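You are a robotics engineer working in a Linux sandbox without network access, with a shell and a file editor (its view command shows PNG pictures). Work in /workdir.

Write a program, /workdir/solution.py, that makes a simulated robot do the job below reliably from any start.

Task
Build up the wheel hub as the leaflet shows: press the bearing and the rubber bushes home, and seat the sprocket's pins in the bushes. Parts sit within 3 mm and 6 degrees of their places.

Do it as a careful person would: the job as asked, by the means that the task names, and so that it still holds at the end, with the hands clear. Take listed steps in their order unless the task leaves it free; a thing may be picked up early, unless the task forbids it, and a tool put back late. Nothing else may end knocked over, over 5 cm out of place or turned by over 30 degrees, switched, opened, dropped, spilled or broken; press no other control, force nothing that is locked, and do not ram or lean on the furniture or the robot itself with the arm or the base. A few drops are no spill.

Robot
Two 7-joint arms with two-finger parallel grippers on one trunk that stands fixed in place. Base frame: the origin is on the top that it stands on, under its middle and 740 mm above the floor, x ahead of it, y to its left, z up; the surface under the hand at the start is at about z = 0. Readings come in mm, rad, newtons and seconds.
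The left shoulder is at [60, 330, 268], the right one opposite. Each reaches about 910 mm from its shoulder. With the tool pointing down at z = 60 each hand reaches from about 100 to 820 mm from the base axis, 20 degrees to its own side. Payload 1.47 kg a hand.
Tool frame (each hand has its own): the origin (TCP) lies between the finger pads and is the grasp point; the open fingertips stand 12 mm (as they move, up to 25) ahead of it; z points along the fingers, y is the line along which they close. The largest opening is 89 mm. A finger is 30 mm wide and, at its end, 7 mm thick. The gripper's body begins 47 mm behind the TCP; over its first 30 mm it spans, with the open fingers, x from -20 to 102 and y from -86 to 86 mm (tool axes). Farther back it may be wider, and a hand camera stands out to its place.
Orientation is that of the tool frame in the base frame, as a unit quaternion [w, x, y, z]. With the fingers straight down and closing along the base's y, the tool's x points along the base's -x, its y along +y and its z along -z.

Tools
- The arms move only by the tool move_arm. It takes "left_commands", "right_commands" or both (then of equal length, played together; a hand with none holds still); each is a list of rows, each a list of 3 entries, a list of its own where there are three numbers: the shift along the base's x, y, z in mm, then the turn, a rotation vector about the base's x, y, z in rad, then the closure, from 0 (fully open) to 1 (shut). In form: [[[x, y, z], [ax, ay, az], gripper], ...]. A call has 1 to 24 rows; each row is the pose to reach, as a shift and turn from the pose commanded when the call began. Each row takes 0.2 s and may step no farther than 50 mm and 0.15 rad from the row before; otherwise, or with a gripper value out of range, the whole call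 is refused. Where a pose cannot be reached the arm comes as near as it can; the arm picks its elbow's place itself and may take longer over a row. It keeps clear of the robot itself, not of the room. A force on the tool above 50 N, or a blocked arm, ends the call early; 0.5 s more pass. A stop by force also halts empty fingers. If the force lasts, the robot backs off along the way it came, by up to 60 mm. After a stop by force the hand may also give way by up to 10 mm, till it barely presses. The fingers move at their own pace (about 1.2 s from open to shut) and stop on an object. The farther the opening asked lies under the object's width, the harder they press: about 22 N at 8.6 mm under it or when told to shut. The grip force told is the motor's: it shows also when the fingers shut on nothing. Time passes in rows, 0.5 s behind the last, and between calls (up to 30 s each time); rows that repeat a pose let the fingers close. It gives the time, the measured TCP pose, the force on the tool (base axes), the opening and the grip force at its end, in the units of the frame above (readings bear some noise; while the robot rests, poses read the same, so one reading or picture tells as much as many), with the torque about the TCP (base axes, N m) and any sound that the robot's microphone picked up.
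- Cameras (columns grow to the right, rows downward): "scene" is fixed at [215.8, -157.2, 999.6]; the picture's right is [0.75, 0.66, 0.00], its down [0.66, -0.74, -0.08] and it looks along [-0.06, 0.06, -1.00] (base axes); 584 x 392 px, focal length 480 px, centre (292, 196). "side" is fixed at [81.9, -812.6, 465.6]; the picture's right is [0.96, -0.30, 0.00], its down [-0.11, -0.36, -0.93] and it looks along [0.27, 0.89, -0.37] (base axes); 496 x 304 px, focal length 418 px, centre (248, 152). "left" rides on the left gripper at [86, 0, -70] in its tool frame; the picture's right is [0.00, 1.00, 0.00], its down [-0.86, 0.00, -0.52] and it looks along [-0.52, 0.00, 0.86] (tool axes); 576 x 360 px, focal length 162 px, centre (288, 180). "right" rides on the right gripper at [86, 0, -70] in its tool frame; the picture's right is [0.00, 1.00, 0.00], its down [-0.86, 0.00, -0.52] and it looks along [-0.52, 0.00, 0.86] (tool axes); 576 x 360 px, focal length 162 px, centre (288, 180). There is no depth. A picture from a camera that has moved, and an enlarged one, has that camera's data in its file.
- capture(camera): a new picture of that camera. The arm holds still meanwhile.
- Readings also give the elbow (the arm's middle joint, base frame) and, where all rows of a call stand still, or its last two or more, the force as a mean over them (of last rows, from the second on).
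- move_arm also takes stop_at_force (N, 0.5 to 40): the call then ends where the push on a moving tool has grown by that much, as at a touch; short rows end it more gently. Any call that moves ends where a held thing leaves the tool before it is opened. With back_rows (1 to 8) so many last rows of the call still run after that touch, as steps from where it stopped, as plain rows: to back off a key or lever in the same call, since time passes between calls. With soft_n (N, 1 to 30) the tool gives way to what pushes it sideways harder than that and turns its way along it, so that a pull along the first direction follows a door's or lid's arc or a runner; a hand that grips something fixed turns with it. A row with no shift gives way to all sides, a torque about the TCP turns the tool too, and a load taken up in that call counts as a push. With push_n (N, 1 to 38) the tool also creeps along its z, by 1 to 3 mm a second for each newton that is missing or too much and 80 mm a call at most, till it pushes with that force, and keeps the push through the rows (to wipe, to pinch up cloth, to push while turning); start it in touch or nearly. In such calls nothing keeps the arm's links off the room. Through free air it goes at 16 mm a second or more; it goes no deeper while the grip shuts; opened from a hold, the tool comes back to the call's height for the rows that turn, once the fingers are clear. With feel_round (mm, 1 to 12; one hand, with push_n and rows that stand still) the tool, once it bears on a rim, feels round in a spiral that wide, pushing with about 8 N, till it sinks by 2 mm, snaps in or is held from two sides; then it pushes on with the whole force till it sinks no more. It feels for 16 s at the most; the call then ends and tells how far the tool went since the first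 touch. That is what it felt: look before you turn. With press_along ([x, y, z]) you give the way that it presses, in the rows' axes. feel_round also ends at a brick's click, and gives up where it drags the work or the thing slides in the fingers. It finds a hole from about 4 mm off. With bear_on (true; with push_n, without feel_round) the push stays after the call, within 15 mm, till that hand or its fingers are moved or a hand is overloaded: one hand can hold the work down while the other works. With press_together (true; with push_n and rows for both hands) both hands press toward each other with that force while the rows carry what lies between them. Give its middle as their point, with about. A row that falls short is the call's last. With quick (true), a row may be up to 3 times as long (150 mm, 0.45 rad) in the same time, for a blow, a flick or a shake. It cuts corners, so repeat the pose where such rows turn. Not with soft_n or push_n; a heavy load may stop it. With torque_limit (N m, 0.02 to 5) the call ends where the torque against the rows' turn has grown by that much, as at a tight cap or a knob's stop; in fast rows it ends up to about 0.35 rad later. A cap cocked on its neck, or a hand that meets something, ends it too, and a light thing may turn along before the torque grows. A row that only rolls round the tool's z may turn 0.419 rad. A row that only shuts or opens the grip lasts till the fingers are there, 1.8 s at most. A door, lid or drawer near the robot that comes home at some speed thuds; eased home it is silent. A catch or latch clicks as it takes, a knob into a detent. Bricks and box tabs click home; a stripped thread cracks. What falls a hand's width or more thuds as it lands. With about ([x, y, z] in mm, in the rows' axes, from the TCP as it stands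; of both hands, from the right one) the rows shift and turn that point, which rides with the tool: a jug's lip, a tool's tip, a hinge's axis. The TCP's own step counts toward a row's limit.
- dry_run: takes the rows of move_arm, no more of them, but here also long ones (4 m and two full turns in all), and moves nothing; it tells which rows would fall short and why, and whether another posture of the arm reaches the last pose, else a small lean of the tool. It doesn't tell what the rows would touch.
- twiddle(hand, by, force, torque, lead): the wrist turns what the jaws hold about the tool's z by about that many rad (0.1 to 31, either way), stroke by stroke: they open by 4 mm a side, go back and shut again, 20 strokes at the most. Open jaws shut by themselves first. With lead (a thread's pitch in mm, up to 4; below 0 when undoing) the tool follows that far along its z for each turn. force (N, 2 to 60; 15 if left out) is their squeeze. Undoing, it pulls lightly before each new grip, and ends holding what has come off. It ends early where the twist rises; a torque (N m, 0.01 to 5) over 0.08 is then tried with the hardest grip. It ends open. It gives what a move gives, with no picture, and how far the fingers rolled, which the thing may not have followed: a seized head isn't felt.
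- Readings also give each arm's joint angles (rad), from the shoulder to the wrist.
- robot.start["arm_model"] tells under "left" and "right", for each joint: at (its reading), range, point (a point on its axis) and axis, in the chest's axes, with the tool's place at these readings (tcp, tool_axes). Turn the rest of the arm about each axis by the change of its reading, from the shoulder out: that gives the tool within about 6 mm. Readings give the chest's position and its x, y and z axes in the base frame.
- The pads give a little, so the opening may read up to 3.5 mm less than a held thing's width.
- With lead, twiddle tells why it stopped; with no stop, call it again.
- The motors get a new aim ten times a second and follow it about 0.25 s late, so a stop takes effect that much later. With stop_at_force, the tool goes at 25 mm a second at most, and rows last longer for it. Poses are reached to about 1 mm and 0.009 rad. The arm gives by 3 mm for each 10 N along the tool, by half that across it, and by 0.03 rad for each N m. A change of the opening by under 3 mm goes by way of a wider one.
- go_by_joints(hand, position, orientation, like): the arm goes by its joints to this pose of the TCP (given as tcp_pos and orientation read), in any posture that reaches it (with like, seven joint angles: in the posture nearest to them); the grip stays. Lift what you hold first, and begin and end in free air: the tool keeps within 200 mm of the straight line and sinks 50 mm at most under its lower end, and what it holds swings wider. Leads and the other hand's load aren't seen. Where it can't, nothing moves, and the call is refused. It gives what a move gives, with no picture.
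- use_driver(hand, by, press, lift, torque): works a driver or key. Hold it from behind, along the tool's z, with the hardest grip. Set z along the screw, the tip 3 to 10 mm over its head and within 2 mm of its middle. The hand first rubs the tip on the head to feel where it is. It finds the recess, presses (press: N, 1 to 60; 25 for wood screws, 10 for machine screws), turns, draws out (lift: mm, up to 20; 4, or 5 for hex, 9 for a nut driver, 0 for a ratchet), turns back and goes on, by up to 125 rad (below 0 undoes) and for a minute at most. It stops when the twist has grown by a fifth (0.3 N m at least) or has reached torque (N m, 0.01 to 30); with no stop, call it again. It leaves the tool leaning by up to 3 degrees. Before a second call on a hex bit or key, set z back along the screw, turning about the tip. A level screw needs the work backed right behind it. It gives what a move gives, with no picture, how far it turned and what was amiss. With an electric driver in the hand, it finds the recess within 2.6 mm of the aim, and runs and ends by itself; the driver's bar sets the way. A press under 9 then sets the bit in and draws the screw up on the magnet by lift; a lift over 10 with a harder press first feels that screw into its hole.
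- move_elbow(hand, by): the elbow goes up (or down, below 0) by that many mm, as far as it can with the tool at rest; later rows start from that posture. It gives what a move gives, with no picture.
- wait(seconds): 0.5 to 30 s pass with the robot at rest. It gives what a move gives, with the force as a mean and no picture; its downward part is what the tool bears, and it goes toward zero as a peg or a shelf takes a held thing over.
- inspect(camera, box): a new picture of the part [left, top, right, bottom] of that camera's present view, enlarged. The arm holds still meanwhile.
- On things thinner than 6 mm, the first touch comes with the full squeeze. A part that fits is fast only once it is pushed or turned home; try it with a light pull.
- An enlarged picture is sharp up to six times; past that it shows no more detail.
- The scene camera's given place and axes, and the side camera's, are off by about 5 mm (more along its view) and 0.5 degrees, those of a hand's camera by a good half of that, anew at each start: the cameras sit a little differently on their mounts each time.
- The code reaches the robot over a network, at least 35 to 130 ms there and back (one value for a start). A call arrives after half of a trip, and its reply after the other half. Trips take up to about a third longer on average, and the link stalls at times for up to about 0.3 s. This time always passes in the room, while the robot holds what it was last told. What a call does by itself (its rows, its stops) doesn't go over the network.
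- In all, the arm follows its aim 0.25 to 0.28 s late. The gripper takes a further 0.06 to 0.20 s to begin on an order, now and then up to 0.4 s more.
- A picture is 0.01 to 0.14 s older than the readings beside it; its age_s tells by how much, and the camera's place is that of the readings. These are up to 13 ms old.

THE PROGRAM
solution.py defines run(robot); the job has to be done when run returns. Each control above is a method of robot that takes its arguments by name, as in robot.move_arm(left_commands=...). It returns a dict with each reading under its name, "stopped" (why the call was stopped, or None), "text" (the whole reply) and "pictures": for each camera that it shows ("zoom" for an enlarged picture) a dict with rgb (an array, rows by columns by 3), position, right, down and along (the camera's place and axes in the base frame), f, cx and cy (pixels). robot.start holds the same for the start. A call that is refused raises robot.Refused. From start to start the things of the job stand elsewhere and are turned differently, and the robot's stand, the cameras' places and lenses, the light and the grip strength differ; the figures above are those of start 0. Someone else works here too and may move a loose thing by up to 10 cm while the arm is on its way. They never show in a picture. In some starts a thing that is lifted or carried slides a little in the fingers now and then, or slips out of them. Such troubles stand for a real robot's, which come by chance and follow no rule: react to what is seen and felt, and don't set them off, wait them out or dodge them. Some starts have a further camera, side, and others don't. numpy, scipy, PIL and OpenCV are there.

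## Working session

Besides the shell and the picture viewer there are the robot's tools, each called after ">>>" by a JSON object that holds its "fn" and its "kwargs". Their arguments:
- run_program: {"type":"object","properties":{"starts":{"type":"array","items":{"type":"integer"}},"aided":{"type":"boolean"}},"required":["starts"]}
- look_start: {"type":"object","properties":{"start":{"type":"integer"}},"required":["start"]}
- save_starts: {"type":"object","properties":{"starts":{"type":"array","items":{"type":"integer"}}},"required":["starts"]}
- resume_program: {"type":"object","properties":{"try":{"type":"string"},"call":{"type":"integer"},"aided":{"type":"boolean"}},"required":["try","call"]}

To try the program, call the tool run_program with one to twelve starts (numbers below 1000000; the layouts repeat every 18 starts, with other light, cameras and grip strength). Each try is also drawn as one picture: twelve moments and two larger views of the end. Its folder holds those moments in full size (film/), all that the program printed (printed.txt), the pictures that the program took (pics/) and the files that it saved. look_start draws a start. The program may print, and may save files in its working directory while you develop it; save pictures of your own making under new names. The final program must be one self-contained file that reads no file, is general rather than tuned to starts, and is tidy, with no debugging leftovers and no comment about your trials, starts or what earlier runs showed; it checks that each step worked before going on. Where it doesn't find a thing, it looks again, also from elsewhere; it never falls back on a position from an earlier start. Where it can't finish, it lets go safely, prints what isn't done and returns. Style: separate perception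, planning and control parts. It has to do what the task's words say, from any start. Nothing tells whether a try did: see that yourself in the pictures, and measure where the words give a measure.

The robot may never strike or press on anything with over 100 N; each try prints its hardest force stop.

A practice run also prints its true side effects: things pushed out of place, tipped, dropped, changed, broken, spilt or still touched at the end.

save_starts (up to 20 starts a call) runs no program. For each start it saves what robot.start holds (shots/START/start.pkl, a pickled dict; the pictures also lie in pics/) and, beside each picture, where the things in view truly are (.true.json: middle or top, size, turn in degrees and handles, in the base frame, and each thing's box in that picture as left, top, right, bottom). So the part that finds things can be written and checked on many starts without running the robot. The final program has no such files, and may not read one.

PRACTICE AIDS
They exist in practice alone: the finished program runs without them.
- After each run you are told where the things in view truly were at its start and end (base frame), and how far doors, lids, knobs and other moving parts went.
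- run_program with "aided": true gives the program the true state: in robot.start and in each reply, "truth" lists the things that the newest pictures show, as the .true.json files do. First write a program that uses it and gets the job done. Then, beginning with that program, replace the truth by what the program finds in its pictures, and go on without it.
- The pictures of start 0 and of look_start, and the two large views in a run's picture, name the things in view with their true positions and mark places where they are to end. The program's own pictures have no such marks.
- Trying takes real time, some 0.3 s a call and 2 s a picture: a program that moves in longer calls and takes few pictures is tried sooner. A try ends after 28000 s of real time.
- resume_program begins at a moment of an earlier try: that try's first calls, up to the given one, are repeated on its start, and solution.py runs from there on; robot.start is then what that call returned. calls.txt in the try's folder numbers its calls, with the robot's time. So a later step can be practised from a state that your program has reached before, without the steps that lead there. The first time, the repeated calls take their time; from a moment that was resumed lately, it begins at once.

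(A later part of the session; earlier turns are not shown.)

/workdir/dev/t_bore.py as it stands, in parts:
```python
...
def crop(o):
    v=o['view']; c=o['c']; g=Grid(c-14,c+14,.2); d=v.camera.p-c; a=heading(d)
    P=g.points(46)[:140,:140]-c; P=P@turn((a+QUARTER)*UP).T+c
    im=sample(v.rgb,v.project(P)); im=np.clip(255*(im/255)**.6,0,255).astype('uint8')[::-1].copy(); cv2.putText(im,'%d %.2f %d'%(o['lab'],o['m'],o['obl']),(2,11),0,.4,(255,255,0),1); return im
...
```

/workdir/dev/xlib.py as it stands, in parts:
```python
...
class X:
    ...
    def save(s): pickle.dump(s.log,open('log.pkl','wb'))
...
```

>>> {"fn": "run_program", "kwargs": {"starts": [120,121,122,123,124,125]}}

```text
start 120: the program ran to its end; ended at 427 s after 278 calls; force stops 0; side effects: none; picture: runs/023_start120/film.png
truly, at the start (base frame, mm): wheel hub middle [264.0, -24.0, 28.0], turned -93.0 degrees; spacer tube middle [186.0, -170.0, 17.0], turned 123.0 degrees; sprocket middle [301.0, -218.0, 21.0], turned -38.0 degrees; wheel bearing middle [143.0, -70.0, 5.0], turned 151.0 degrees; rubber bush middle [105.0, 12.0, 11.0], turned 49.0 degrees; rubber bush middle [276.0, 176.0, 11.0], turned -2.0 degrees; rubber bush middle [366.0, 138.0, 11.0], turned 89.0 degrees; rubber bush middle [359.0, 17.0, 11.0], turned -88.0 degrees; rusty spring middle [415.0, 285.0, 59.0], turned -90.0 degrees; blue shroud middle [330.0, 285.0, 39.0], turned -90.0 degrees; wheel hub leaflet middle [530.0, -42.0, 133.0], turned -85.0 degrees; new spring middle [385.0, 370.0, 59.0], turned -90.0 degrees; top eye middle [245.0, 300.0, 21.0], turned -90.0 degrees; brass float middle [235.0, -415.0, 18.0], turned -90.0 degrees; spring guide middle [310.0, 370.0, 9.0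], turned -90.0 degrees; new bump stop middle [245.0, 380.0, 10.0], turned -90.0 degrees
truly, at the end (base frame, mm): wheel hub middle [264.0, -24.0, 28.0], turned -93.0 degrees; spacer tube middle [264.0, -24.0, 29.0], turned 112.0 degrees; sprocket middle [264.0, -24.0, 68.0], turned -2.0 degrees; wheel bearing middle [264.0, -24.0, 51.0], turned 150.0 degrees; rubber bush middle [238.0, 4.0, 51.0], turned 50.0 degrees; rubber bush middle [290.0, -52.0, 51.0], turned 5.0 degrees; rubber bush middle [292.0, 2.0, 51.0], turned 94.0 degrees; rubber bush middle [236.0, -50.0, 51.0], turned -82.0 degrees; wheel hub leaflet middle [530.0, -42.0, 133.0], turned -85.0 degrees; scrap tray middle [325.0, 645.0, 15.0], turned -90.0 degrees; blue shroud middle [330.0, 285.0, 39.0], turned -90.0 degrees; new spring middle [385.0, 370.0, 59.0], turned -90.0 degrees; rusty spring middle [415.0, 285.0, 59.0], turned -90.0 degrees
Setback: the bearing slipped out of the left hand
The hub is built up.

start 121: the program ran to its end; ended at 534 s after 320 calls; force stops 0; side effects: none; picture: runs/023_start121/film.png
truly, at the start (base frame, mm): wheel hub middle [244.0, -161.0, 28.0], turned -96.0 degrees; spacer tube middle [204.0, -4.0, 17.0], turned 52.0 degrees; sprocket middle [261.0, -387.0, 21.0], turned 159.0 degrees; wheel bearing middle [357.0, 75.0, 5.0], turned 113.0 degrees; rubber bush middle [265.0, 54.0, 11.0], turned -153.0 degrees; rubber bush middle [368.0, -138.0, 11.0], turned -15.0 degrees; rubber bush middle [20.0, -88.0, 11.0], turned 26.0 degrees; rubber bush middle [136.0, 42.0, 11.0], turned -82.0 degrees; carburettor leaflet middle [464.0, -640.0, 133.0], turned -90.0 degrees; wheel hub leaflet middle [568.0, -152.0, 133.0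], turned -91.0 degrees; rusty spring middle [415.0, 185.0, 59.0], turned -90.0 degrees; brass float middle [235.0, -515.0, 18.0], turned -90.0 degrees; blue shroud middle [330.0, 185.0, 39.0], turned -90.0 degrees; carburettor body middle [209.0, -640.0, 38.0], turned -90.0 degrees; new spring middle [385.0, 270.0, 59.0], turned -90.0 degrees; top eye middle [245.0, 200.0, 21.0], turned -90.0 degrees
truly, at the end (base frame, mm): wheel hub middle [244.0, -161.0, 28.0], turned -96.0 degrees; spacer tube middle [245.0, -161.0, 29.0], turned 61.0 degrees; sprocket middle [244.0, -160.0, 68.0], turned 174.0 degrees; wheel bearing middle [244.0, -161.0, 51.0], turned 117.0 degrees; rubber bush middle [268.0, -190.0, 51.0], turned -159.0 degrees; rubber bush middle [274.0, -137.0, 51.0], turned -24.0 degrees; rubber bush middle [220.0, -131.0, 51.0], turned 21.0 degrees; rubber bush middle [215.0, -184.0, 51.0], turned -85.0 degrees; wheel hub leaflet middle [568.0, -152.0, 133.0], turned -91.0 degrees; scrap tray middle [325.0, 545.0, 15.0], turned -90.0 degrees
Setback: the fingers didn't close on the bush
Setback: the sprocket slipped out of the right hand
The hub is built up.

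start 122: the program ran to its end; ended at 613 s after 355 calls; force stops 0; side effects: none; picture: runs/023_start122/film.png
truly, at the start (base frame, mm): wheel hub middle [188.0, -21.0, 28.0], turned -87.0 degrees; spacer tube middle [86.0, 41.0, 17.0], turned -101.0 degrees; sprocket middle [228.0, -228.0, 21.0], turned 44.0 degrees; wheel bearing middle [354.0, -40.0, 5.0], turned -156.0 degrees; rubber bush middle [193.0, 178.0, 11.0], turned 75.0 degrees; rubber bush middle [165.0, 94.0, 11.0], turned -124.0 degrees; rubber bush middle [355.0, -165.0, 11.0], turned -21.0 degrees; rubber bush middle [301.0, 36.0, 11.0], turned 121.0 degrees; wheel hub leaflet middle [553.0, -44.0, 133.0], turned -92.0 degrees; rusty spring middle [415.0, 285.0, 59.0], turned -90.0 degrees; carburettor leaflet middle [464.0, -540.0, 133.0], turned -90.0 degrees; brass float middle [235.0, -415.0, 18.0], turned -90.0 degrees; blue shroud middle [330.0, 285.0, 39.0], turned -90.0 degrees; new spring middle [385.0, 370.0, 59.0], turned -90.0 degrees; float chamber lid middle [150.0, -415.0, 17.0], turned -90.0 degrees
truly, at the end (base frame, mm): wheel hub middle [188.0, -21.0, 28.0], turned -87.0 degrees; spacer tube middle [188.0, -21.0, 29.0], turned -121.0 degrees; sprocket middle [189.0, -21.0, 68.0], turned 3.0 degrees; wheel bearing middle [188.0, -21.0, 51.0], turned -159.0 degrees; rubber bush middle [214.0, 7.0, 51.0], turned 74.0 degrees; rubber bush middle [216.0, -47.0, 51.0], turned -126.0 degrees; rubber bush middle [160.0, 5.0, 51.0], turned -45.0 degrees; rubber bush middle [163.0, -49.0, 51.0], turned 120.0 degrees; scrap tray middle [325.0, 645.0, 15.0], turned -90.0 degrees; wheel hub leaflet middle [553.0, -44.0, 133.0], turned -92.0 degrees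; new spring middle [385.0, 370.0, 59.0], turned -90.0 degrees; blue shroud middle [330.0, 285.0, 39.0], turned -90.0 degrees
Setback: the tube slipped out of the right hand
Setback: the sprocket slipped out of the right hand
Setback: the sprocket slipped out of the left hand
The hub is built up.

start 123: the program ran to its end; ended at 365 s after 240 calls; force stops 0; side effects: none; picture: runs/023_start123/film.png
truly, at the start (base frame, mm): wheel hub middle [266.0, -19.0, 28.0], turned -92.0 degrees; spacer tube middle [302.0, 199.0, 17.0], turned 160.0 degrees; sprocket middle [213.0, -222.0, 21.0], turned -145.0 degrees; wheel bearing middle [342.0, 146.0, 5.0], turned -76.0 degrees; rubber bush middle [84.0, 169.0, 11.0], turned 47.0 degrees; rubber bush middle [353.0, -127.0, 11.0], turned 148.0 degrees; rubber bush middle [281.0, 120.0, 11.0], turned 16.0 degrees; rubber bush middle [222.0, 104.0, 11.0], turned -134.0 degrees; rusty spring middle [415.0, 285.0, 59.0], turned -90.0 degrees; wheel hub leaflet middle [551.0, -17.0, 133.0], turned -98.0 degrees; blue shroud middle [330.0, 285.0, 39.0], turned -90.0 degrees; new spring middle [385.0, 370.0, 59.0], turned -90.0 degrees; top eye middle [245.0, 300.0, 21.0], turned -90.0 degrees; spring guide middle [310.0, 370.0, 9.0], turned -90.0 degrees; new bump stop middle [245.0, 380.0, 10.0], turned -90.0 degrees; damper leaflet middle [584.0, 485.0, 133.0], turned -90.0 degrees
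truly, at the end (base frame, mm): wheel hub middle [266.0, -19.0, 28.0], turned -92.0 degrees; spacer tube middle [267.0, -19.0, 29.0], turned 161.0 degrees; sprocket middle [266.0, -19.0, 68.0], turned 178.0 degrees; wheel bearing middle [266.0, -19.0, 51.0], turned -74.0 degrees; rubber bush middle [241.0, 9.0, 51.0], turned 45.0 degrees; rubber bush middle [294.0, 6.0, 51.0], turned 158.0 degrees; rubber bush middle [238.0, -45.0, 51.0], turned 12.0 degrees; rubber bush middle [292.0, -47.0, 51.0], turned -125.0 degrees; wheel hub leaflet middle [551.0, -17.0, 133.0], turned -98.0 degrees; scrap tray middle [325.0, 645.0, 15.0], turned -90.0 degrees; blue shroud middle [330.0, 285.0, 39.0], turned -90.0 degrees; rusty spring middle [415.0, 285.0, 59.0], turned -90.0 degrees; new spring middle [385.0, 370.0, 59.0], turned -90.0 degrees; top eye middle [245.0, 300.0, 21.0], turned -90.0 degrees
The hub is built up.

start 124: the program ran to its end; ended at 541 s after 338 calls; force stops 0; side effects: none; picture: runs/023_start124/film.png
truly, at the start (base frame, mm): wheel hub middle [279.0, -53.0, 28.0], turned -176.0 degrees; spacer tube middle [419.0, 219.0, 17.0], turned -63.0 degrees; sprocket middle [210.0, -274.0, 21.0], turned -11.0 degrees; wheel bearing middle [323.0, -194.0, 5.0], turned 154.0 degrees; rubber bush middle [133.0, -112.0, 11.0], turned 35.0 degrees; rubber bush middle [229.0, 224.0, 11.0], turned 74.0 degrees; rubber bush middle [337.0, 81.0, 11.0], turned -25.0 degrees; rubber bush middle [215.0, 83.0, 11.0], turned 136.0 degrees; wheel hub leaflet middle [550.0, -29.0, 133.0], turned -93.0 degrees; carburettor leaflet middle [464.0, -540.0, 133.0], turned -90.0 degrees; rusty spring middle [415.0, 285.0, 59.0], turned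 -90.0 degrees; blue shroud middle [330.0, 285.0, 39.0], turned -90.0 degrees; brass float middle [235.0, -415.0, 18.0], turned -90.0 degrees; top eye middle [245.0, 300.0, 21.0], turned -90.0 degrees; carburettor body middle [209.0, -540.0, 38.0], turned -90.0 degrees; new spring middle [385.0, 370.0, 59.0], turned -90.0 degrees
truly, at the end (base frame, mm): wheel hub middle [279.0, -53.0, 28.0], turned -176.0 degrees; spacer tube middle [279.0, -53.0, 29.0], turned -40.0 degrees; sprocket middle [279.0, -53.0, 68.0], turned 3.0 degrees; wheel bearing middle [279.0, -53.0, 51.0], turned -69.0 degrees; rubber bush middle [307.0, -78.0, 51.0], turned 31.0 degrees; rubber bush middle [253.0, -82.0, 51.0], turned 68.0 degrees; rubber bush middle [304.0, -25.0, 51.0], turned -22.0 degrees; rubber bush middle [250.0, -28.0, 51.0], turned 136.0 degrees; wheel hub leaflet middle [550.0, -29.0, 133.0], turned -93.0 degrees; scrap tray middle [325.0, 645.0, 15.0], turned -90.0 degrees; new spring middle [385.0, 370.0, 59.0], turned -90.0 degrees
Setback: the fingers didn't close on the bearing
Setback: the bearing didn't go in
The hub is built up.

start 125: the program ran to its end; ended at 498 s after 328 calls; force stops 0; side effects: none; picture: runs/023_start125/film.png
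truly, at the start (base frame, mm): wheel hub middle [299.0, 55.0, 28.0], turned -24.0 degrees; spacer tube middle [406.0, 195.0, 17.0], turned -91.0 degrees; sprocket middle [255.0, -213.0, 21.0], turned 50.0 degrees; wheel bearing middle [30.0, 132.0, 5.0], turned -32.0 degrees; rubber bush middle [195.0, 257.0, 11.0], turned -63.0 degrees; rubber bush middle [343.0, -67.0, 11.0], turned -61.0 degrees; rubber bush middle [355.0, 233.0, 11.0], turned 70.0 degrees; rubber bush middle [196.0, 173.0, 11.0], turned 163.0 degrees; new spring middle [385.0, 370.0, 59.0], turned -90.0 degrees; rusty spring middle [415.0, 285.0, 59.0], turned -90.0 degrees; damper leaflet middle [584.0, 485.0, 133.0], turned -90.0 degrees; blue shroud middle [330.0, 285.0, 39.0], turned -90.0 degrees; wheel hub leaflet middle [565.0, 15.0, 133.0], turned -95.0 degrees; spring guide middle [310.0, 370.0, 9.0], turned -90.0 degrees; new bump stop middle [245.0, 380.0, 10.0], turned -90.0 degrees; top eye middle [245.0, 300.0, 21.0], turned -90.0 degrees
truly, at the end (base frame, mm): wheel hub middle [299.0, 55.0, 28.0], turned -24.0 degrees; spacer tube middle [299.0, 55.0, 29.0], turned -98.0 degrees; sprocket middle [299.0, 55.0, 68.0], turned 65.0 degrees; wheel bearing middle [299.0, 55.0, 51.0], turned 46.0 degrees; rubber bush middle [313.0, 19.0, 51.0], turned -63.0 degrees; rubber bush middle [264.0, 42.0, 51.0], turned -65.0 degrees; rubber bush middle [335.0, 68.0, 51.0], turned 76.0 degrees; rubber bush middle [286.0, 90.0, 51.0], turned 158.0 degrees; wheel hub leaflet middle [565.0, 15.0, 133.0], turned -95.0 degrees; blue shroud middle [330.0, 285.0, 39.0], turned -90.0 degrees; rusty spring middle [415.0, 285.0, 59.0], turned -90.0 degrees; top eye middle [245.0, 300.0, 21.0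], turned -90.0 degrees; scrap tray middle [325.0, 645.0, 15.0], turned -90.0 degrees; new spring middle [385.0, 370.0, 59.0], turned -90.0 degrees
Setback: neither hand can take the bearing
The hub is built up.
```

View /workdir/runs/023_start122/film.png

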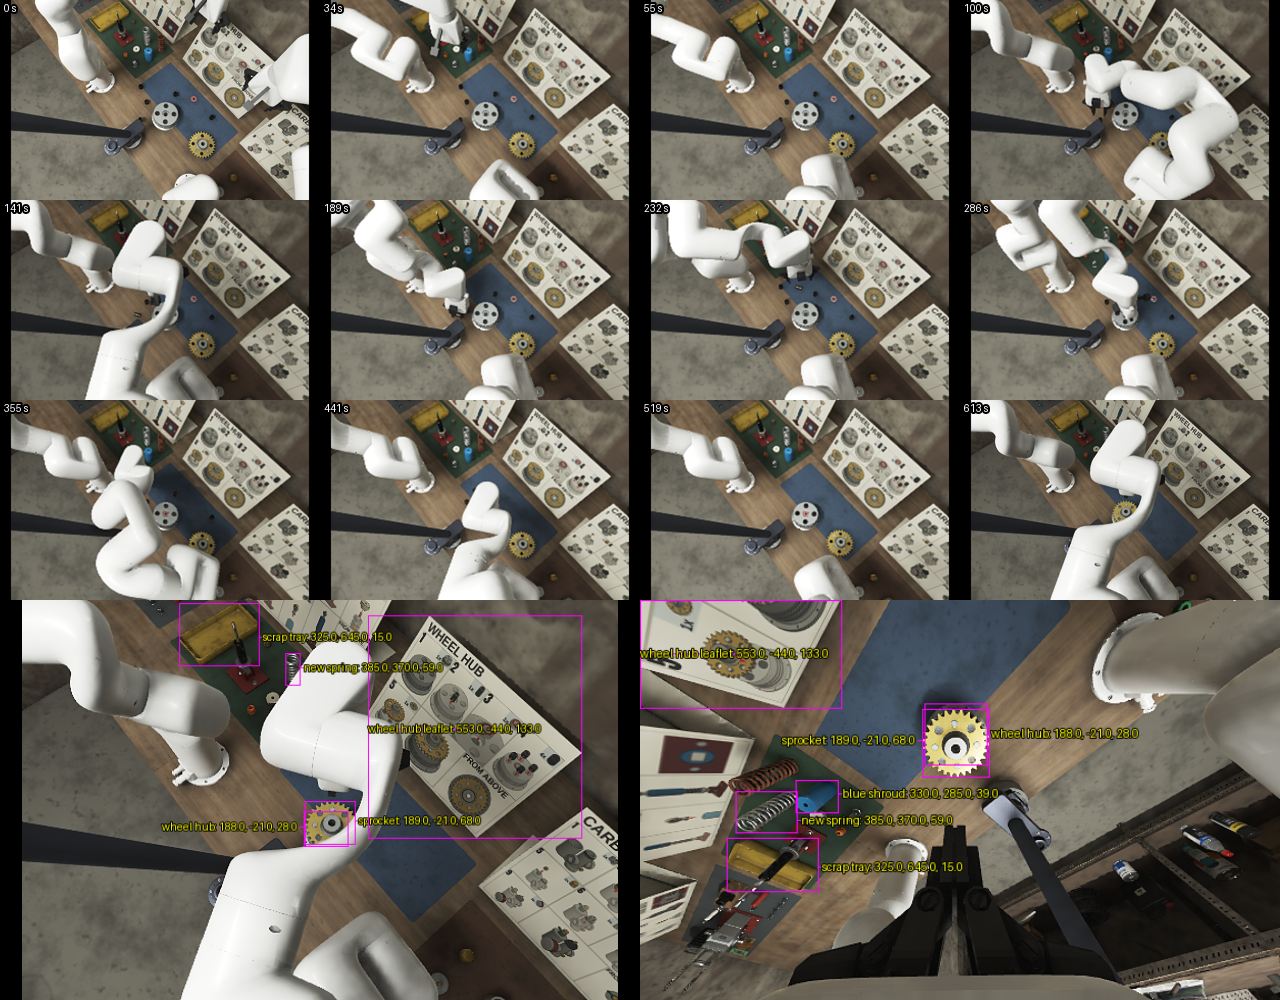

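```bash
cd /workdir; ls runs/023_start122; head -c 1500 runs/023_start122/calls.txt; echo; grep -n -i "left the" runs/023_start12*/calls.txt | cut -c1-300
```

```text
calls.txt
film
film.png
pics
printed.txt
solution.py
1 1.3 s move_arm
2 3.4 s move_arm
3 4.3 s move_elbow
4 5.3 s move_elbow
5 6.6 s move_arm
6 6.7 s capture
7 6.7 s inspect
8 6.8 s capture
9 6.8 s inspect
10 8.4 s move_arm
11 8.4 s inspect
12 8.5 s inspect
13 10.0 s move_arm
14 10.1 s inspect
15 10.1 s inspect
16 12.7 s move_arm
17 13.9 s move_elbow
18 14.8 s move_elbow
19 16.1 s move_arm
20 16.2 s inspect
21 16.3 s inspect
22 17.8 s move_arm
23 17.9 s inspect
24 17.9 s inspect
25 19.5 s move_arm
26 19.5 s inspect
27 19.6 s inspect
28 34.4 s move_arm
29 35.7 s move_elbow
30 39.5 s move_arm
31 39.5 s inspect
32 44.0 s move_arm
33 44.0 s inspect
34 48.5 s move_arm
35 48.6 s inspect
36 50.6 s move_arm
37 55.3 s move_arm
38 57.3 s move_elbow
39 63.4 s move_arm
40 66.4 s move_arm
41 66.4 s inspect
42 71.3 s move_arm
43 71.3 s inspect
44 75.8 s move_arm
45 75.8 s inspect
46 94.7 s dry_run
47 99.6 s move_arm
48 99.7 s inspect
49 101.1 s move_arm
50 102.1 s move_arm
51 104.6 s move_arm
52 105.8 s move_arm
53 107.3 s move_arm
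54 108.7 s move_arm
55 109.0 s dry_run
56 111.0 s move_arm
57 116.9 s move_arm
58 117.6 s move_arm
59 117.7 s inspect
60 121.9 s move_arm
61 121.9 s inspect
62 126.3 s move_arm
63 126.4 s inspect
64 140.6 s move_arm
65 145.4 s move_arm
66 146.7 s move_elbow
67 151.7 s move_arm
68 154.9 s move_arm
69 154.9 s inspect
70 159.6 s move_arm
71 159.6 s inspect
72 164.2 s move_arm
73 164.3 s inspect
74 179.0 s dry_run
75 181.5 s move_arm
76 181.5 s inspect
77 183.3 s move_arm
78 185.8 s move_arm
79 187.0 s move_arm
80 188
```

>>> {"fn": "run_program", "kwargs": {"starts": [126,127,128,129,130,131,132,133,134,135,136,137]}}

```text
start 126: the program ran to its end; ended at 625 s after 386 calls; force stops 0; side effects: none; picture: runs/024_start126/film.png
truly, at the start (base frame, mm): wheel hub middle [279.0, -41.0, 28.0], turned 176.0 degrees; spacer tube middle [108.0, -96.0, 17.0], turned -124.0 degrees; sprocket middle [313.0, -244.0, 21.0], turned 10.0 degrees; wheel bearing middle [271.0, 196.0, 5.0], turned 150.0 degrees; rubber bush middle [245.0, 66.0, 11.0], turned 102.0 degrees; rubber bush middle [162.0, 37.0, 11.0], turned 110.0 degrees; rubber bush middle [155.0, -25.0, 11.0], turned 102.0 degrees; rubber bush middle [101.0, 85.0, 11.0], turned -36.0 degrees; wheel hub leaflet middle [519.0, 25.0, 133.0], turned -84.0 degrees; rusty spring middle [415.0, 285.0, 59.0], turned -90.0 degrees; blue shroud middle [330.0, 285.0, 39.0], turned -90.0 degrees; brass float middle [235.0, -415.0, 18.0], turned -90.0 degrees; top eye middle [245.0, 300.0, 21.0], turned -90.0 degrees; new spring middle [385.0, 370.0, 59.0], turned -90.0 degrees; float chamber lid middle [150.0, -415.0, 17.0], turned -90.0 degrees; carburettor leaflet middle [464.0, -540.0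, 133.0], turned -90.0 degrees
truly, at the end (base frame, mm): wheel hub middle [279.0, -41.0, 28.0], turned 176.0 degrees; spacer tube middle [279.0, -41.0, 29.0], turned -126.0 degrees; sprocket middle [280.0, -42.0, 68.0], turned -4.0 degrees; wheel bearing middle [279.0, -41.0, 51.0], turned -150.0 degrees; rubber bush middle [308.0, -16.0, 51.0], turned 124.0 degrees; rubber bush middle [254.0, -13.0, 51.0], turned 139.0 degrees; rubber bush middle [251.0, -67.0, 51.0], turned 98.0 degrees; rubber bush middle [304.0, -70.0, 51.0], turned -39.0 degrees; wheel hub leaflet middle [519.0, 25.0, 133.0], turned -84.0 degrees; scrap tray middle [325.0, 645.0, 15.0], turned -90.0 degrees; new spring middle [385.0, 370.0, 59.0], turned -90.0 degrees; blue shroud middle [330.0, 285.0, 39.0], turned -90.0 degrees
Setback: the fingers didn't close on the tube
Setback: neither hand can take the tube
Setback: the bearing didn't go in
The hub is built up.

start 127: the program ran to its end; ended at 429 s after 269 calls; force stops 0; side effects: none; picture: runs/024_start127/film.png
truly, at the start (base frame, mm): wheel hub middle [217.0, -44.0, 28.0], turned 0.0 degrees; spacer tube middle [329.0, -105.0, 17.0], turned -128.0 degrees; sprocket middle [283.0, -230.0, 21.0], turned 26.0 degrees; wheel bearing middle [182.0, 162.0, 5.0], turned -153.0 degrees; rubber bush middle [113.0, 64.0, 11.0], turned 150.0 degrees; rubber bush middle [388.0, 98.0, 11.0], turned -42.0 degrees; rubber bush middle [400.0, 32.0, 11.0], turned -41.0 degrees; rubber bush middle [316.0, 36.0, 11.0], turned 123.0 degrees; wheel hub leaflet middle [567.0, 14.0, 133.0], turned -84.0 degrees; brass float middle [235.0, -415.0, 18.0], turned -90.0 degrees; rusty spring middle [415.0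, 285.0, 59.0], turned -90.0 degrees; carburettor leaflet middle [464.0, -540.0, 133.0], turned -90.0 degrees; blue shroud middle [330.0, 285.0, 39.0], turned -90.0 degrees; float chamber lid middle [150.0, -415.0, 17.0], turned -90.0 degrees; new spring middle [385.0, 370.0, 59.0], turned -90.0 degrees; top eye middle [245.0, 300.0, 21.0], turned -90.0 degrees
truly, at the end (base frame, mm): wheel hub middle [217.0, -44.0, 28.0], turned 0.0 degrees; spacer tube middle [216.0, -44.0, 29.0], turned -120.0 degrees; sprocket middle [217.0, -44.0, 68.0], turned 0.0 degrees; wheel bearing middle [217.0, -44.0, 51.0], turned -155.0 degrees; rubber bush middle [190.0, -71.0, 51.0], turned 150.0 degrees; rubber bush middle [190.0, -17.0, 51.0], turned -60.0 degrees; rubber bush middle [243.0, -71.0, 51.0], turned -39.0 degrees; rubber bush middle [244.0, -17.0, 51.0], turned 125.0 degrees; scrap tray middle [325.0, 645.0, 15.0], turned -90.0 degrees; wheel hub leaflet middle [567.0, 14.0, 133.0], turned -84.0 degrees; new spring middle [385.0, 370.0, 59.0], turned -90.0 degrees
Setback: the bush isn't where it was
The hub is built up.

start 128: the program ran to its end; ended at 354 s after 249 calls; force stops 0; side effects: none; picture: runs/024_start128/film.png
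truly, at the start (base frame, mm): wheel hub middle [227.0, -55.0, 28.0], turned -115.0 degrees; spacer tube middle [107.0, 179.0, 17.0], turned 160.0 degrees; sprocket middle [198.0, -255.0, 21.0], turned 64.0 degrees; wheel bearing middle [307.0, 121.0, 5.0], turned 61.0 degrees; rubber bush middle [246.0, 240.0, 11.0], turned 87.0 degrees; rubber bush middle [235.0, 145.0, 11.0], turned 73.0 degrees; rubber bush middle [297.0, 68.0, 11.0], turned -31.0 degrees; rubber bush middle [238.0, 82.0, 11.0], turned -75.0 degrees; rusty spring middle [415.0, 285.0, 59.0], turned -90.0 degrees; blue shroud middle [330.0, 285.0, 39.0], turned -90.0 degrees; new spring middle [385.0, 370.0, 59.0], turned -90.0 degrees; wheel hub leaflet middle [554.0, -25.0, 133.0], turned -92.0 degrees; top eye middle [245.0, 300.0, 21.0], turned -90.0 degrees; spring guide middle [310.0, 370.0, 9.0], turned -90.0 degrees; new bump stop middle [245.0, 380.0, 10.0], turned -90.0 degrees; damper leaflet middle [584.0, 485.0, 133.0], turned -90.0 degrees
truly, at the end (base frame, mm): wheel hub middle [227.0, -55.0, 28.0], turned -115.0 degrees; spacer tube middle [227.0, -55.0, 29.0], turned 171.0 degrees; sprocket middle [227.0, -54.0, 68.0], turned 66.0 degrees; wheel bearing middle [227.0, -55.0, 51.0], turned 61.0 degrees; rubber bush middle [192.0, -68.0, 51.0], turned 83.0 degrees; rubber bush middle [214.0, -19.0, 51.0], turned 85.0 degrees; rubber bush middle [240.0, -90.0, 51.0], turned -43.0 degrees; rubber bush middle [263.0, -41.0, 51.0], turned -77.0 degrees; wheel hub leaflet middle [554.0, -25.0, 133.0], turned -92.0 degrees; scrap tray middle [325.0, 645.0, 15.0], turned -90.0 degrees; new spring middle [385.0, 370.0, 59.0], turned -90.0 degrees
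The hub is built up.

start 129: the program ran to its end; ended at 387 s after 269 calls; force stops 0; side effects: none; picture: runs/024_start129/film.png
truly, at the start (base frame, mm): wheel hub middle [304.0, -90.0, 28.0], turned -67.0 degrees; spacer tube middle [211.0, 57.0, 17.0], turned 176.0 degrees; sprocket middle [227.0, -279.0, 21.0], turned 125.0 degrees; wheel bearing middle [262.0, 110.0, 5.0], turned 76.0 degrees; rubber bush middle [133.0, 80.0, 11.0], turned 66.0 degrees; rubber bush middle [175.0, -48.0, 11.0], turned 63.0 degrees; rubber bush middle [94.0, 233.0, 11.0], turned -139.0 degrees; rubber bush middle [393.0, 147.0, 11.0], turned 98.0 degrees; wheel hub leaflet middle [566.0, -26.0, 133.0], turned -88.0 degrees; rusty spring middle [415.0, 285.0, 59.0], turned -90.0 degrees; brass float middle [235.0, -415.0, 18.0], turned -90.0 degrees; carburettor leaflet middle [464.0, -540.0, 133.0], turned -90.0 degrees; blue shroud middle [330.0, 285.0, 39.0], turned -90.0 degrees; float chamber lid middle [150.0, -415.0, 17.0], turned -90.0 degrees; new spring middle [385.0, 370.0, 59.0], turned -90.0 degrees; top eye middle [245.0, 300.0, 21.0], turned -90.0 degrees
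truly, at the end (base frame, mm): wheel hub middle [304.0, -90.0, 28.0], turned -67.0 degrees; spacer tube middle [304.0, -91.0, 29.0], turned 171.0 degrees; sprocket middle [304.0, -90.0, 68.0], turned 113.0 degrees; wheel bearing middle [304.0, -90.0, 51.0], turned 77.0 degrees; rubber bush middle [290.0, -125.0, 51.0], turned 62.0 degrees; rubber bush middle [269.0, -76.0, 51.0], turned 68.0 degrees; rubber bush middle [318.0, -55.0, 51.0], turned -143.0 degrees; rubber bush middle [339.0, -105.0, 51.0], turned 99.0 degrees; wheel hub leaflet middle [566.0, -26.0, 133.0], turned -88.0 degrees; scrap tray middle [325.0, 645.0, 15.0], turned -90.0 degrees; new spring middle [385.0, 370.0, 59.0], turned -90.0 degrees
The hub is built up.

start 130: the program ran to its end; ended at 515 s after 308 calls; force stops 0; side effects: none; picture: runs/024_start130/film.png
truly, at the start (base frame, mm): wheel hub middle [221.0, -19.0, 28.0], turned 172.0 degrees; spacer tube middle [262.0, 156.0, 17.0], turned 92.0 degrees; sprocket middle [212.0, -285.0, 21.0], turned -81.0 degrees; wheel bearing middle [192.0, 126.0, 5.0], turned 19.0 degrees; rubber bush middle [248.0, 206.0, 11.0], turned -110.0 degrees; rubber bush middle [228.0, -147.0, 11.0], turned -45.0 degrees; rubber bush middle [138.0, 160.0, 11.0], turned -96.0 degrees; rubber bush middle [349.0, -5.0, 11.0], turned 26.0 degrees; rusty spring middle [415.0, 285.0, 59.0], turned -90.0 degrees; blue shroud middle [330.0, 285.0, 39.0], turned -90.0 degrees; wheel hub leaflet middle [552.0, 6.0, 133.0], turned -78.0 degrees; new spring middle [385.0, 370.0, 59.0], turned -90.0 degrees; top eye middle [245.0, 300.0, 21.0], turned -90.0 degrees; spring guide middle [310.0, 370.0, 9.0], turned -90.0 degrees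; brass float middle [235.0, -415.0, 18.0], turned -90.0 degrees; new bump stop middle [245.0, 380.0, 10.0], turned -90.0 degrees
truly, at the end (base frame, mm): wheel hub middle [220.0, -19.0, 28.0], turned 172.0 degrees; spacer tube middle [221.0, -19.0, 29.0], turned 111.0 degrees; sprocket middle [220.0, -19.0, 68.0], turned -97.0 degrees; wheel bearing middle [220.0, -19.0, 51.0], turned 15.0 degrees; rubber bush middle [251.0, 4.0, 51.0], turned -112.0 degrees; rubber bush middle [197.0, 11.0, 51.0], turned -52.0 degrees; rubber bush middle [244.0, -49.0, 51.0], turned -97.0 degrees; rubber bush middle [190.0, -42.0, 51.0], turned 28.0 degrees; wheel hub leaflet middle [552.0, 6.0, 133.0], turned -78.0 degrees; scrap tray middle [325.0, 645.0, 15.0], turned -90.0 degrees; blue shroud middle [330.0, 285.0, 39.0], turned -90.0 degrees; new spring middle [385.0, 370.0, 59.0], turned -90.0 degrees
Setback: the bearing slipped out of the left hand
The hub is built up.

start 131: the program ran to its end; ended at 354 s after 238 calls; force stops 0; side effects: none; picture: runs/024_start131/film.png
truly, at the start (base frame, mm): wheel hub middle [307.0, 33.0, 28.0], turned 25.0 degrees; spacer tube middle [423.0, 165.0, 17.0], turned -90.0 degrees; sprocket middle [309.0, -203.0, 21.0], turned 75.0 degrees; wheel bearing middle [149.0, -87.0, 5.0], turned -114.0 degrees; rubber bush middle [100.0, 21.0, 11.0], turned 24.0 degrees; rubber bush middle [151.0, -25.0, 11.0], turned -3.0 degrees; rubber bush middle [126.0, -143.0, 11.0], turned -60.0 degrees; rubber bush middle [396.0, 218.0, 11.0], turned 125.0 degrees; wheel hub leaflet middle [534.0, -74.0, 133.0], turned -89.0 degrees; brass float middle [235.0, -415.0, 18.0], turned -90.0 degrees; carburettor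 leaflet middle [464.0, -540.0, 133.0], turned -90.0 degrees; rusty spring middle [415.0, 285.0, 59.0], turned -90.0 degrees; blue shroud middle [330.0, 285.0, 39.0], turned -90.0 degrees; float chamber lid middle [150.0, -415.0, 17.0], turned -90.0 degrees; new spring middle [385.0, 370.0, 59.0], turned -90.0 degrees; top eye middle [245.0, 300.0, 21.0], turned -90.0 degrees
truly, at the end (base frame, mm): wheel hub middle [307.0, 33.0, 28.0], turned 25.0 degrees; spacer tube middle [307.0, 32.0, 29.0], turned -90.0 degrees; sprocket middle [307.0, 33.0, 68.0], turned 115.0 degrees; wheel bearing middle [307.0, 33.0, 51.0], turned -120.0 degrees; rubber bush middle [320.0, 68.0, 51.0], turned 20.0 degrees; rubber bush middle [272.0, 45.0, 51.0], turned -31.0 degrees; rubber bush middle [295.0, -3.0, 51.0], turned -65.0 degrees; rubber bush middle [343.0, 20.0, 51.0], turned 124.0 degrees; wheel hub leaflet middle [534.0, -74.0, 133.0], turned -89.0 degrees; blue shroud middle [330.0, 285.0, 39.0], turned -90.0 degrees; rusty spring middle [415.0, 285.0, 59.0], turned -90.0 degrees; top eye middle [245.0, 300.0, 21.0], turned -90.0 degrees; scrap tray middle [325.0, 645.0, 15.0], turned -90.0 degrees; new spring middle [385.0, 370.0, 59.0], turned -90.0 degrees
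The hub is built up.

start 132: the program ran to its end; ended at 408 s after 265 calls; force stops 0; side effects: none; picture: runs/024_start132/film.png
truly, at the start (base frame, mm): wheel hub middle [303.0, -66.0, 28.0], turned 78.0 degrees; spacer tube middle [137.0, 77.0, 17.0], turned -50.0 degrees; sprocket middle [223.0, -266.0, 21.0], turned 45.0 degrees; wheel bearing middle [136.0, -48.0, 5.0], turned -4.0 degrees; rubber bush middle [130.0, -106.0, 11.0], turned 129.0 degrees; rubber bush middle [286.0, 53.0, 11.0], turned -25.0 degrees; rubber bush middle [263.0, 147.0, 11.0], turned -100.0 degrees; rubber bush middle [197.0, 69.0, 11.0], turned 115.0 degrees; wheel hub leaflet middle [559.0, -45.0, 133.0], turned -82.0 degrees; rusty spring middle [415.0, 235.0, 59.0], turned -90.0 degrees; blue shroud middle [330.0, 235.0, 39.0], turned -90.0 degrees; new spring middle [385.0, 320.0, 59.0], turned -90.0 degrees; carburettor leaflet middle [464.0, -590.0, 133.0], turned -90.0 degrees; brass float middle [235.0, -465.0, 18.0], turned -90.0 degrees; top eye middle [245.0, 250.0, 21.0], turned -90.0 degrees; spring guide middle [310.0, 320.0, 9.0], turned -90.0 degrees
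truly, at the end (base frame, mm): wheel hub middle [303.0, -66.0, 28.0], turned 78.0 degrees; spacer tube middle [303.0, -66.0, 29.0], turned -30.0 degrees; sprocket middle [304.0, -66.0, 68.0], turned 78.0 degrees; wheel bearing middle [303.0, -66.0, 51.0], turned 1.0 degrees; rubber bush middle [335.0, -45.0, 51.0], turned 128.0 degrees; rubber bush middle [283.0, -34.0, 51.0], turned -46.0 degrees; rubber bush middle [324.0, -98.0, 51.0], turned -111.0 degrees; rubber bush middle [271.0, -86.0, 51.0], turned 117.0 degrees; wheel hub leaflet middle [559.0, -45.0, 133.0], turned -82.0 degrees; scrap tray middle [325.0, 595.0, 15.0], turned -90.0 degrees; blue shroud middle [330.0, 235.0, 39.0], turned -90.0 degrees; rusty spring middle [415.0, 235.0, 59.0], turned -90.0 degrees
Setback: the fingers didn't close on the bush
The hub is built up.

start 133: the program ran to its end; ended at 487 s after 300 calls; force stops 0; side effects: none; picture: runs/024_start133/film.png
truly, at the start (base frame, mm): wheel hub middle [285.0, 25.0, 28.0], turned -19.0 degrees; spacer tube middle [79.0, 19.0, 17.0], turned 21.0 degrees; sprocket middle [242.0, -276.0, 21.0], turned 9.0 degrees; wheel bearing middle [284.0, 184.0, 5.0], turned 126.0 degrees; rubber bush middle [285.0, -120.0, 11.0], turned 142.0 degrees; rubber bush middle [184.0, -126.0, 11.0], turned -106.0 degrees; rubber bush middle [168.0, 37.0, 11.0], turned -78.0 degrees; rubber bush middle [82.0, 143.0, 11.0], turned 50.0 degrees; wheel hub leaflet middle [573.0, -63.0, 133.0], turned -88.0 degrees; rusty spring middle [415.0, 285.0, 59.0], turned -90.0 degrees; blue shroud middle [330.0, 285.0, 39.0], turned -90.0 degrees; new spring middle [385.0, 370.0, 59.0], turned -90.0 degrees; carburettor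 leaflet middle [464.0, -540.0, 133.0], turned -90.0 degrees; brass float middle [235.0, -415.0, 18.0], turned -90.0 degrees; top eye middle [245.0, 300.0, 21.0], turned -90.0 degrees; spring guide middle [310.0, 370.0, 9.0], turned -90.0 degrees
truly, at the end (base frame, mm): wheel hub middle [285.0, 25.0, 28.0], turned -20.0 degrees; spacer tube middle [284.0, 25.0, 29.0], turned 58.0 degrees; sprocket middle [284.0, 25.0, 68.0], turned -19.0 degrees; wheel bearing middle [285.0, 25.0, 51.0], turned 136.0 degrees; rubber bush middle [301.0, -9.0, 51.0], turned 144.0 degrees; rubber bush middle [319.0, 42.0, 51.0], turned -112.0 degrees; rubber bush middle [250.0, 9.0, 51.0], turned -75.0 degrees; rubber bush middle [268.0, 60.0, 51.0], turned 38.0 degrees; wheel hub leaflet middle [573.0, -63.0, 133.0], turned -88.0 degrees; blue shroud middle [330.0, 285.0, 39.0], turned -90.0 degrees; rusty spring middle [415.0, 285.0, 59.0], turned -90.0 degrees; top eye middle [245.0, 300.0, 21.0], turned -90.0 degrees; scrap tray middle [325.0, 645.0, 15.0], turned -90.0 degrees; new spring middle [385.0, 370.0, 59.0], turned -90.0 degrees
Setback: the tube slipped out of the right hand
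Setback: the bush slipped out of the left hand
The hub is built up.

start 134: the program ran to its end; ended at 464 s after 330 calls; force stops 0; side effects: none; picture: runs/024_start134/film.png
truly, at the start (base frame, mm): wheel hub middle [145.0, -62.0, 28.0], turned 23.0 degrees; spacer tube middle [269.0, 47.0, 17.0], turned -142.0 degrees; sprocket middle [239.0, -247.0, 21.0], turned -141.0 degrees; wheel bearing middle [164.0, 177.0, 5.0], turned 160.0 degrees; rubber bush middle [379.0, 226.0, 11.0], turned 38.0 degrees; rubber bush middle [216.0, 149.0, 11.0], turned -3.0 degrees; rubber bush middle [172.0, 67.0, 11.0], turned 115.0 degrees; rubber bush middle [326.0, -119.0, 11.0], turned 75.0 degrees; carburettor leaflet middle [464.0, -540.0, 133.0], turned -90.0 degrees; wheel hub leaflet middle [563.0, 5.0, 133.0], turned -104.0 degrees; rusty spring middle [415.0, 285.0, 59.0], turned -90.0 degrees; brass float middle [235.0, -415.0, 18.0], turned -90.0 degrees; blue shroud middle [330.0, 285.0, 39.0], turned -90.0 degrees; new spring middle [385.0, 370.0, 59.0], turned -90.0 degrees; top eye middle [245.0, 300.0, 21.0], turned -90.0 degrees; float chamber lid middle [150.0, -415.0, 17.0], turned -90.0 degrees
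truly, at the end (base frame, mm): wheel hub middle [145.0, -62.0, 28.0], turned 23.0 degrees; spacer tube middle [145.0, -62.0, 29.0], turned -146.0 degrees; sprocket middle [145.0, -62.0, 68.0], turned -158.0 degrees; wheel bearing middle [145.0, -62.0, 51.0], turned -33.0 degrees; rubber bush middle [130.0, -97.0, 51.0], turned 70.0 degrees; rubber bush middle [180.0, -76.0, 51.0], turned 1.0 degrees; rubber bush middle [159.0, -27.0, 51.0], turned 114.0 degrees; rubber bush middle [110.0, -47.0, 51.0], turned 90.0 degrees; carburettor leaflet middle [464.0, -540.0, 133.0], turned -90.0 degrees; carburettor body middle [209.0, -540.0, 38.0], turned -90.0 degrees; brass float middle [235.0, -415.0, 18.0], turned -90.0 degrees
Setback: the bearing didn't go in
The hub is built up.

start 135: the program ran to its end; ended at 402 s after 260 calls; force stops 0; side effects: none; picture: runs/024_start135/film.png
truly, at the start (base frame, mm): wheel hub middle [194.0, -9.0, 28.0], turned 175.0 degrees; spacer tube middle [139.0, 168.0, 17.0], turned 20.0 degrees; sprocket middle [200.0, -254.0, 21.0], turned -5.0 degrees; wheel bearing middle [377.0, 33.0, 5.0], turned -174.0 degrees; rubber bush middle [332.0, -116.0, 11.0], turned -77.0 degrees; rubber bush middle [345.0, -58.0, 11.0], turned 55.0 degrees; rubber bush middle [377.0, 99.0, 11.0], turned 159.0 degrees; rubber bush middle [86.0, 92.0, 11.0], turned 138.0 degrees; carburettor leaflet middle [464.0, -540.0, 133.0], turned -90.0 degrees; brass float middle [235.0, -415.0, 18.0], turned -90.0 degrees; wheel hub leaflet middle [571.0, -58.0, 133.0], turned -77.0 degrees; float chamber lid middle [150.0, -415.0, 17.0], turned -90.0 degrees; carburettor body middle [209.0, -540.0, 38.0], turned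 -90.0 degrees; rusty spring middle [415.0, 285.0, 59.0], turned -90.0 degrees; blue shroud middle [330.0, 285.0, 39.0], turned -90.0 degrees; top eye middle [245.0, 300.0, 21.0], turned -90.0 degrees
truly, at the end (base frame, mm): wheel hub middle [194.0, -9.0, 28.0], turned 175.0 degrees; spacer tube middle [195.0, -9.0, 29.0], turned 24.0 degrees; sprocket middle [195.0, -9.0, 68.0], turned -5.0 degrees; wheel bearing middle [194.0, -9.0, 51.0], turned -168.0 degrees; rubber bush middle [165.0, -33.0, 51.0], turned -75.0 degrees; rubber bush middle [219.0, -38.0, 51.0], turned 54.0 degrees; rubber bush middle [170.0, 20.0, 51.0], turned 156.0 degrees; rubber bush middle [224.0, 15.0, 51.0], turned 142.0 degrees; scrap tray middle [325.0, 645.0, 15.0], turned -90.0 degrees; blue shroud middle [330.0, 285.0, 39.0], turned -90.0 degrees; new spring middle [385.0, 370.0, 59.0], turned -90.0 degrees; top eye middle [245.0, 300.0, 21.0], turned -90.0 degrees
Setback: the sprocket slipped out of the right hand
The hub is built up.

start 136: the program ran to its end; ended at 411 s after 278 calls; force stops 0; side effects: none; picture: runs/024_start136/film.png
truly, at the start (base frame, mm): wheel hub middle [232.0, -188.0, 28.0], turned -96.0 degrees; spacer tube middle [326.0, 24.0, 17.0], turned 88.0 degrees; sprocket middle [254.0, -347.0, 21.0], turned -173.0 degrees; wheel bearing middle [3.0, -92.0, 5.0], turned -116.0 degrees; rubber bush middle [107.0, -188.0, 11.0], turned 120.0 degrees; rubber bush middle [192.0, 99.0, 11.0], turned 4.0 degrees; rubber bush middle [44.0, -159.0, 11.0], turned -91.0 degrees; rubber bush middle [90.0, -112.0, 11.0], turned 180.0 degrees; wheel hub leaflet middle [456.0, -227.0, 133.0], turned -92.0 degrees; carburettor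 leaflet middle [414.0, -690.0, 133.0], turned -90.0 degrees; rusty spring middle [365.0, 135.0, 59.0], turned -90.0 degrees; blue shroud middle [280.0, 135.0, 39.0], turned -90.0 degrees; brass float middle [185.0, -565.0, 18.0], turned -90.0 degrees; new spring middle [335.0, 220.0, 59.0], turned -90.0 degrees; top eye middle [195.0, 150.0, 21.0], turned -90.0 degrees; float chamber lid middle [100.0, -565.0, 17.0], turned -90.0 degrees
truly, at the end (base frame, mm): wheel hub middle [232.0, -188.0, 28.0], turned -96.0 degrees; spacer tube middle [233.0, -188.0, 29.0], turned 98.0 degrees; sprocket middle [232.0, -188.0, 68.0], turned 174.0 degrees; wheel bearing middle [232.0, -188.0, 51.0], turned -70.0 degrees; rubber bush middle [262.0, -164.0, 51.0], turned 116.0 degrees; rubber bush middle [256.0, -218.0, 51.0], turned 2.0 degrees; rubber bush middle [209.0, -159.0, 51.0], turned -94.0 degrees; rubber bush middle [203.0, -212.0, 51.0], turned -179.0 degrees; wheel hub leaflet middle [456.0, -227.0, 133.0], turned -92.0 degrees; reed valve middle [335.0, 735.0, 31.0], turned -90.0 degrees; scrap tray middle [275.0, 495.0, 15.0], turned -90.0 degrees; blue shroud middle [280.0, 135.0, 39.0], turned -90.0 degrees; rusty spring middle [365.0, 135.0, 59.0], turned -90.0 degrees
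The hub is built up.

start 137: the program ran to its end; ended at 371 s after 244 calls; force stops 0; side effects: none; picture: runs/024_start137/film.png
truly, at the start (base frame, mm): wheel hub middle [275.0, -45.0, 28.0], turned -90.0 degrees; spacer tube middle [185.0, -14.0, 17.0], turned -12.0 degrees; sprocket middle [254.0, -208.0, 21.0], turned -100.0 degrees; wheel bearing middle [288.0, 54.0, 5.0], turned -180.0 degrees; rubber bush middle [354.0, -153.0, 11.0], turned -166.0 degrees; rubber bush middle [198.0, 112.0, 11.0], turned 73.0 degrees; rubber bush middle [53.0, 85.0, 11.0], turned -64.0 degrees; rubber bush middle [119.0, 62.0, 11.0], turned 145.0 degrees; wheel hub leaflet middle [550.0, 19.0, 133.0], turned -91.0 degrees; rusty spring middle [415.0, 285.0, 59.0], turned -90.0 degrees; blue shroud middle [330.0, 285.0, 39.0], turned -90.0 degrees; brass float middle [235.0, -415.0, 18.0], turned -90.0 degrees; carburettor leaflet middle [464.0, -540.0, 133.0], turned -90.0 degrees; new spring middle [385.0, 370.0, 59.0], turned -90.0 degrees; float chamber lid middle [150.0, -415.0, 17.0], turned -90.0 degrees; top eye middle [245.0, 300.0, 21.0], turned -90.0 degrees
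truly, at the end (base frame, mm): wheel hub middle [275.0, -45.0, 28.0], turned -90.0 degrees; spacer tube middle [275.0, -45.0, 29.0], turned -9.0 degrees; sprocket middle [275.0, -45.0, 68.0], turned -90.0 degrees; wheel bearing middle [275.0, -45.0, 51.0], turned 179.0 degrees; rubber bush middle [248.0, -18.0, 51.0], turned -166.0 degrees; rubber bush middle [302.0, -18.0, 51.0], turned 78.0 degrees; rubber bush middle [302.0, -72.0, 51.0], turned -64.0 degrees; rubber bush middle [248.0, -72.0, 51.0], turned 144.0 degrees; wheel hub leaflet middle [550.0, 19.0, 133.0], turned -91.0 degrees; scrap tray middle [325.0, 645.0, 15.0], turned -90.0 degrees; new spring middle [385.0, 370.0, 59.0], turned -90.0 degrees; blue shroud middle [330.0, 285.0, 39.0], turned -90.0 degrees
The hub is built up.
```

```bash
cd /workdir; cmp solution.py runs/024_start137/solution.py && cmp solution.py runs/023_start120/solution.py && echo same; ls runs/024_start137/film; python3 - <<'EOF'
from PIL import Image
import glob
runs=sorted(glob.glob('runs/023_*')+glob.glob('runs/024_*'))
ims=[Image.open(r+'/film.png').crop((0,600,640,1000)).resize((400,250)) for r in runs]
W=Image.new('RGB',(400*4,250*5))
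for k,i in enumerate(ims): W.paste(i,(400*(k%4),250*(k//4)))
W.save('tmp/ends.png')
EOF
cat runs/02[34]_*/printed.txt | sort | uniq -c
```

```text
same
00_0s.png
01_16s.png
02_51s.png
03_72s.png
04_100s.png
05_122s.png
06_154s.png
07_182s.png
08_214s.png
09_255s.png
10_318s.png
11_371s.png
      1 Setback: neither hand can take the bearing
      1 Setback: neither hand can take the tube
      3 Setback: the bearing didn't go in
      2 Setback: the bearing slipped out of the left hand
      1 Setback: the bush isn't where it was
      1 Setback: the bush slipped out of the left hand
      1 Setback: the fingers didn't close on the bearing
      2 Setback: the fingers didn't close on the bush
      1 Setback: the fingers didn't close on the tube
      1 Setback: the sprocket slipped out of the left hand
      3 Setback: the sprocket slipped out of the right hand
      2 Setback: the tube slipped out of the right hand
     18 The hub is built up.
```

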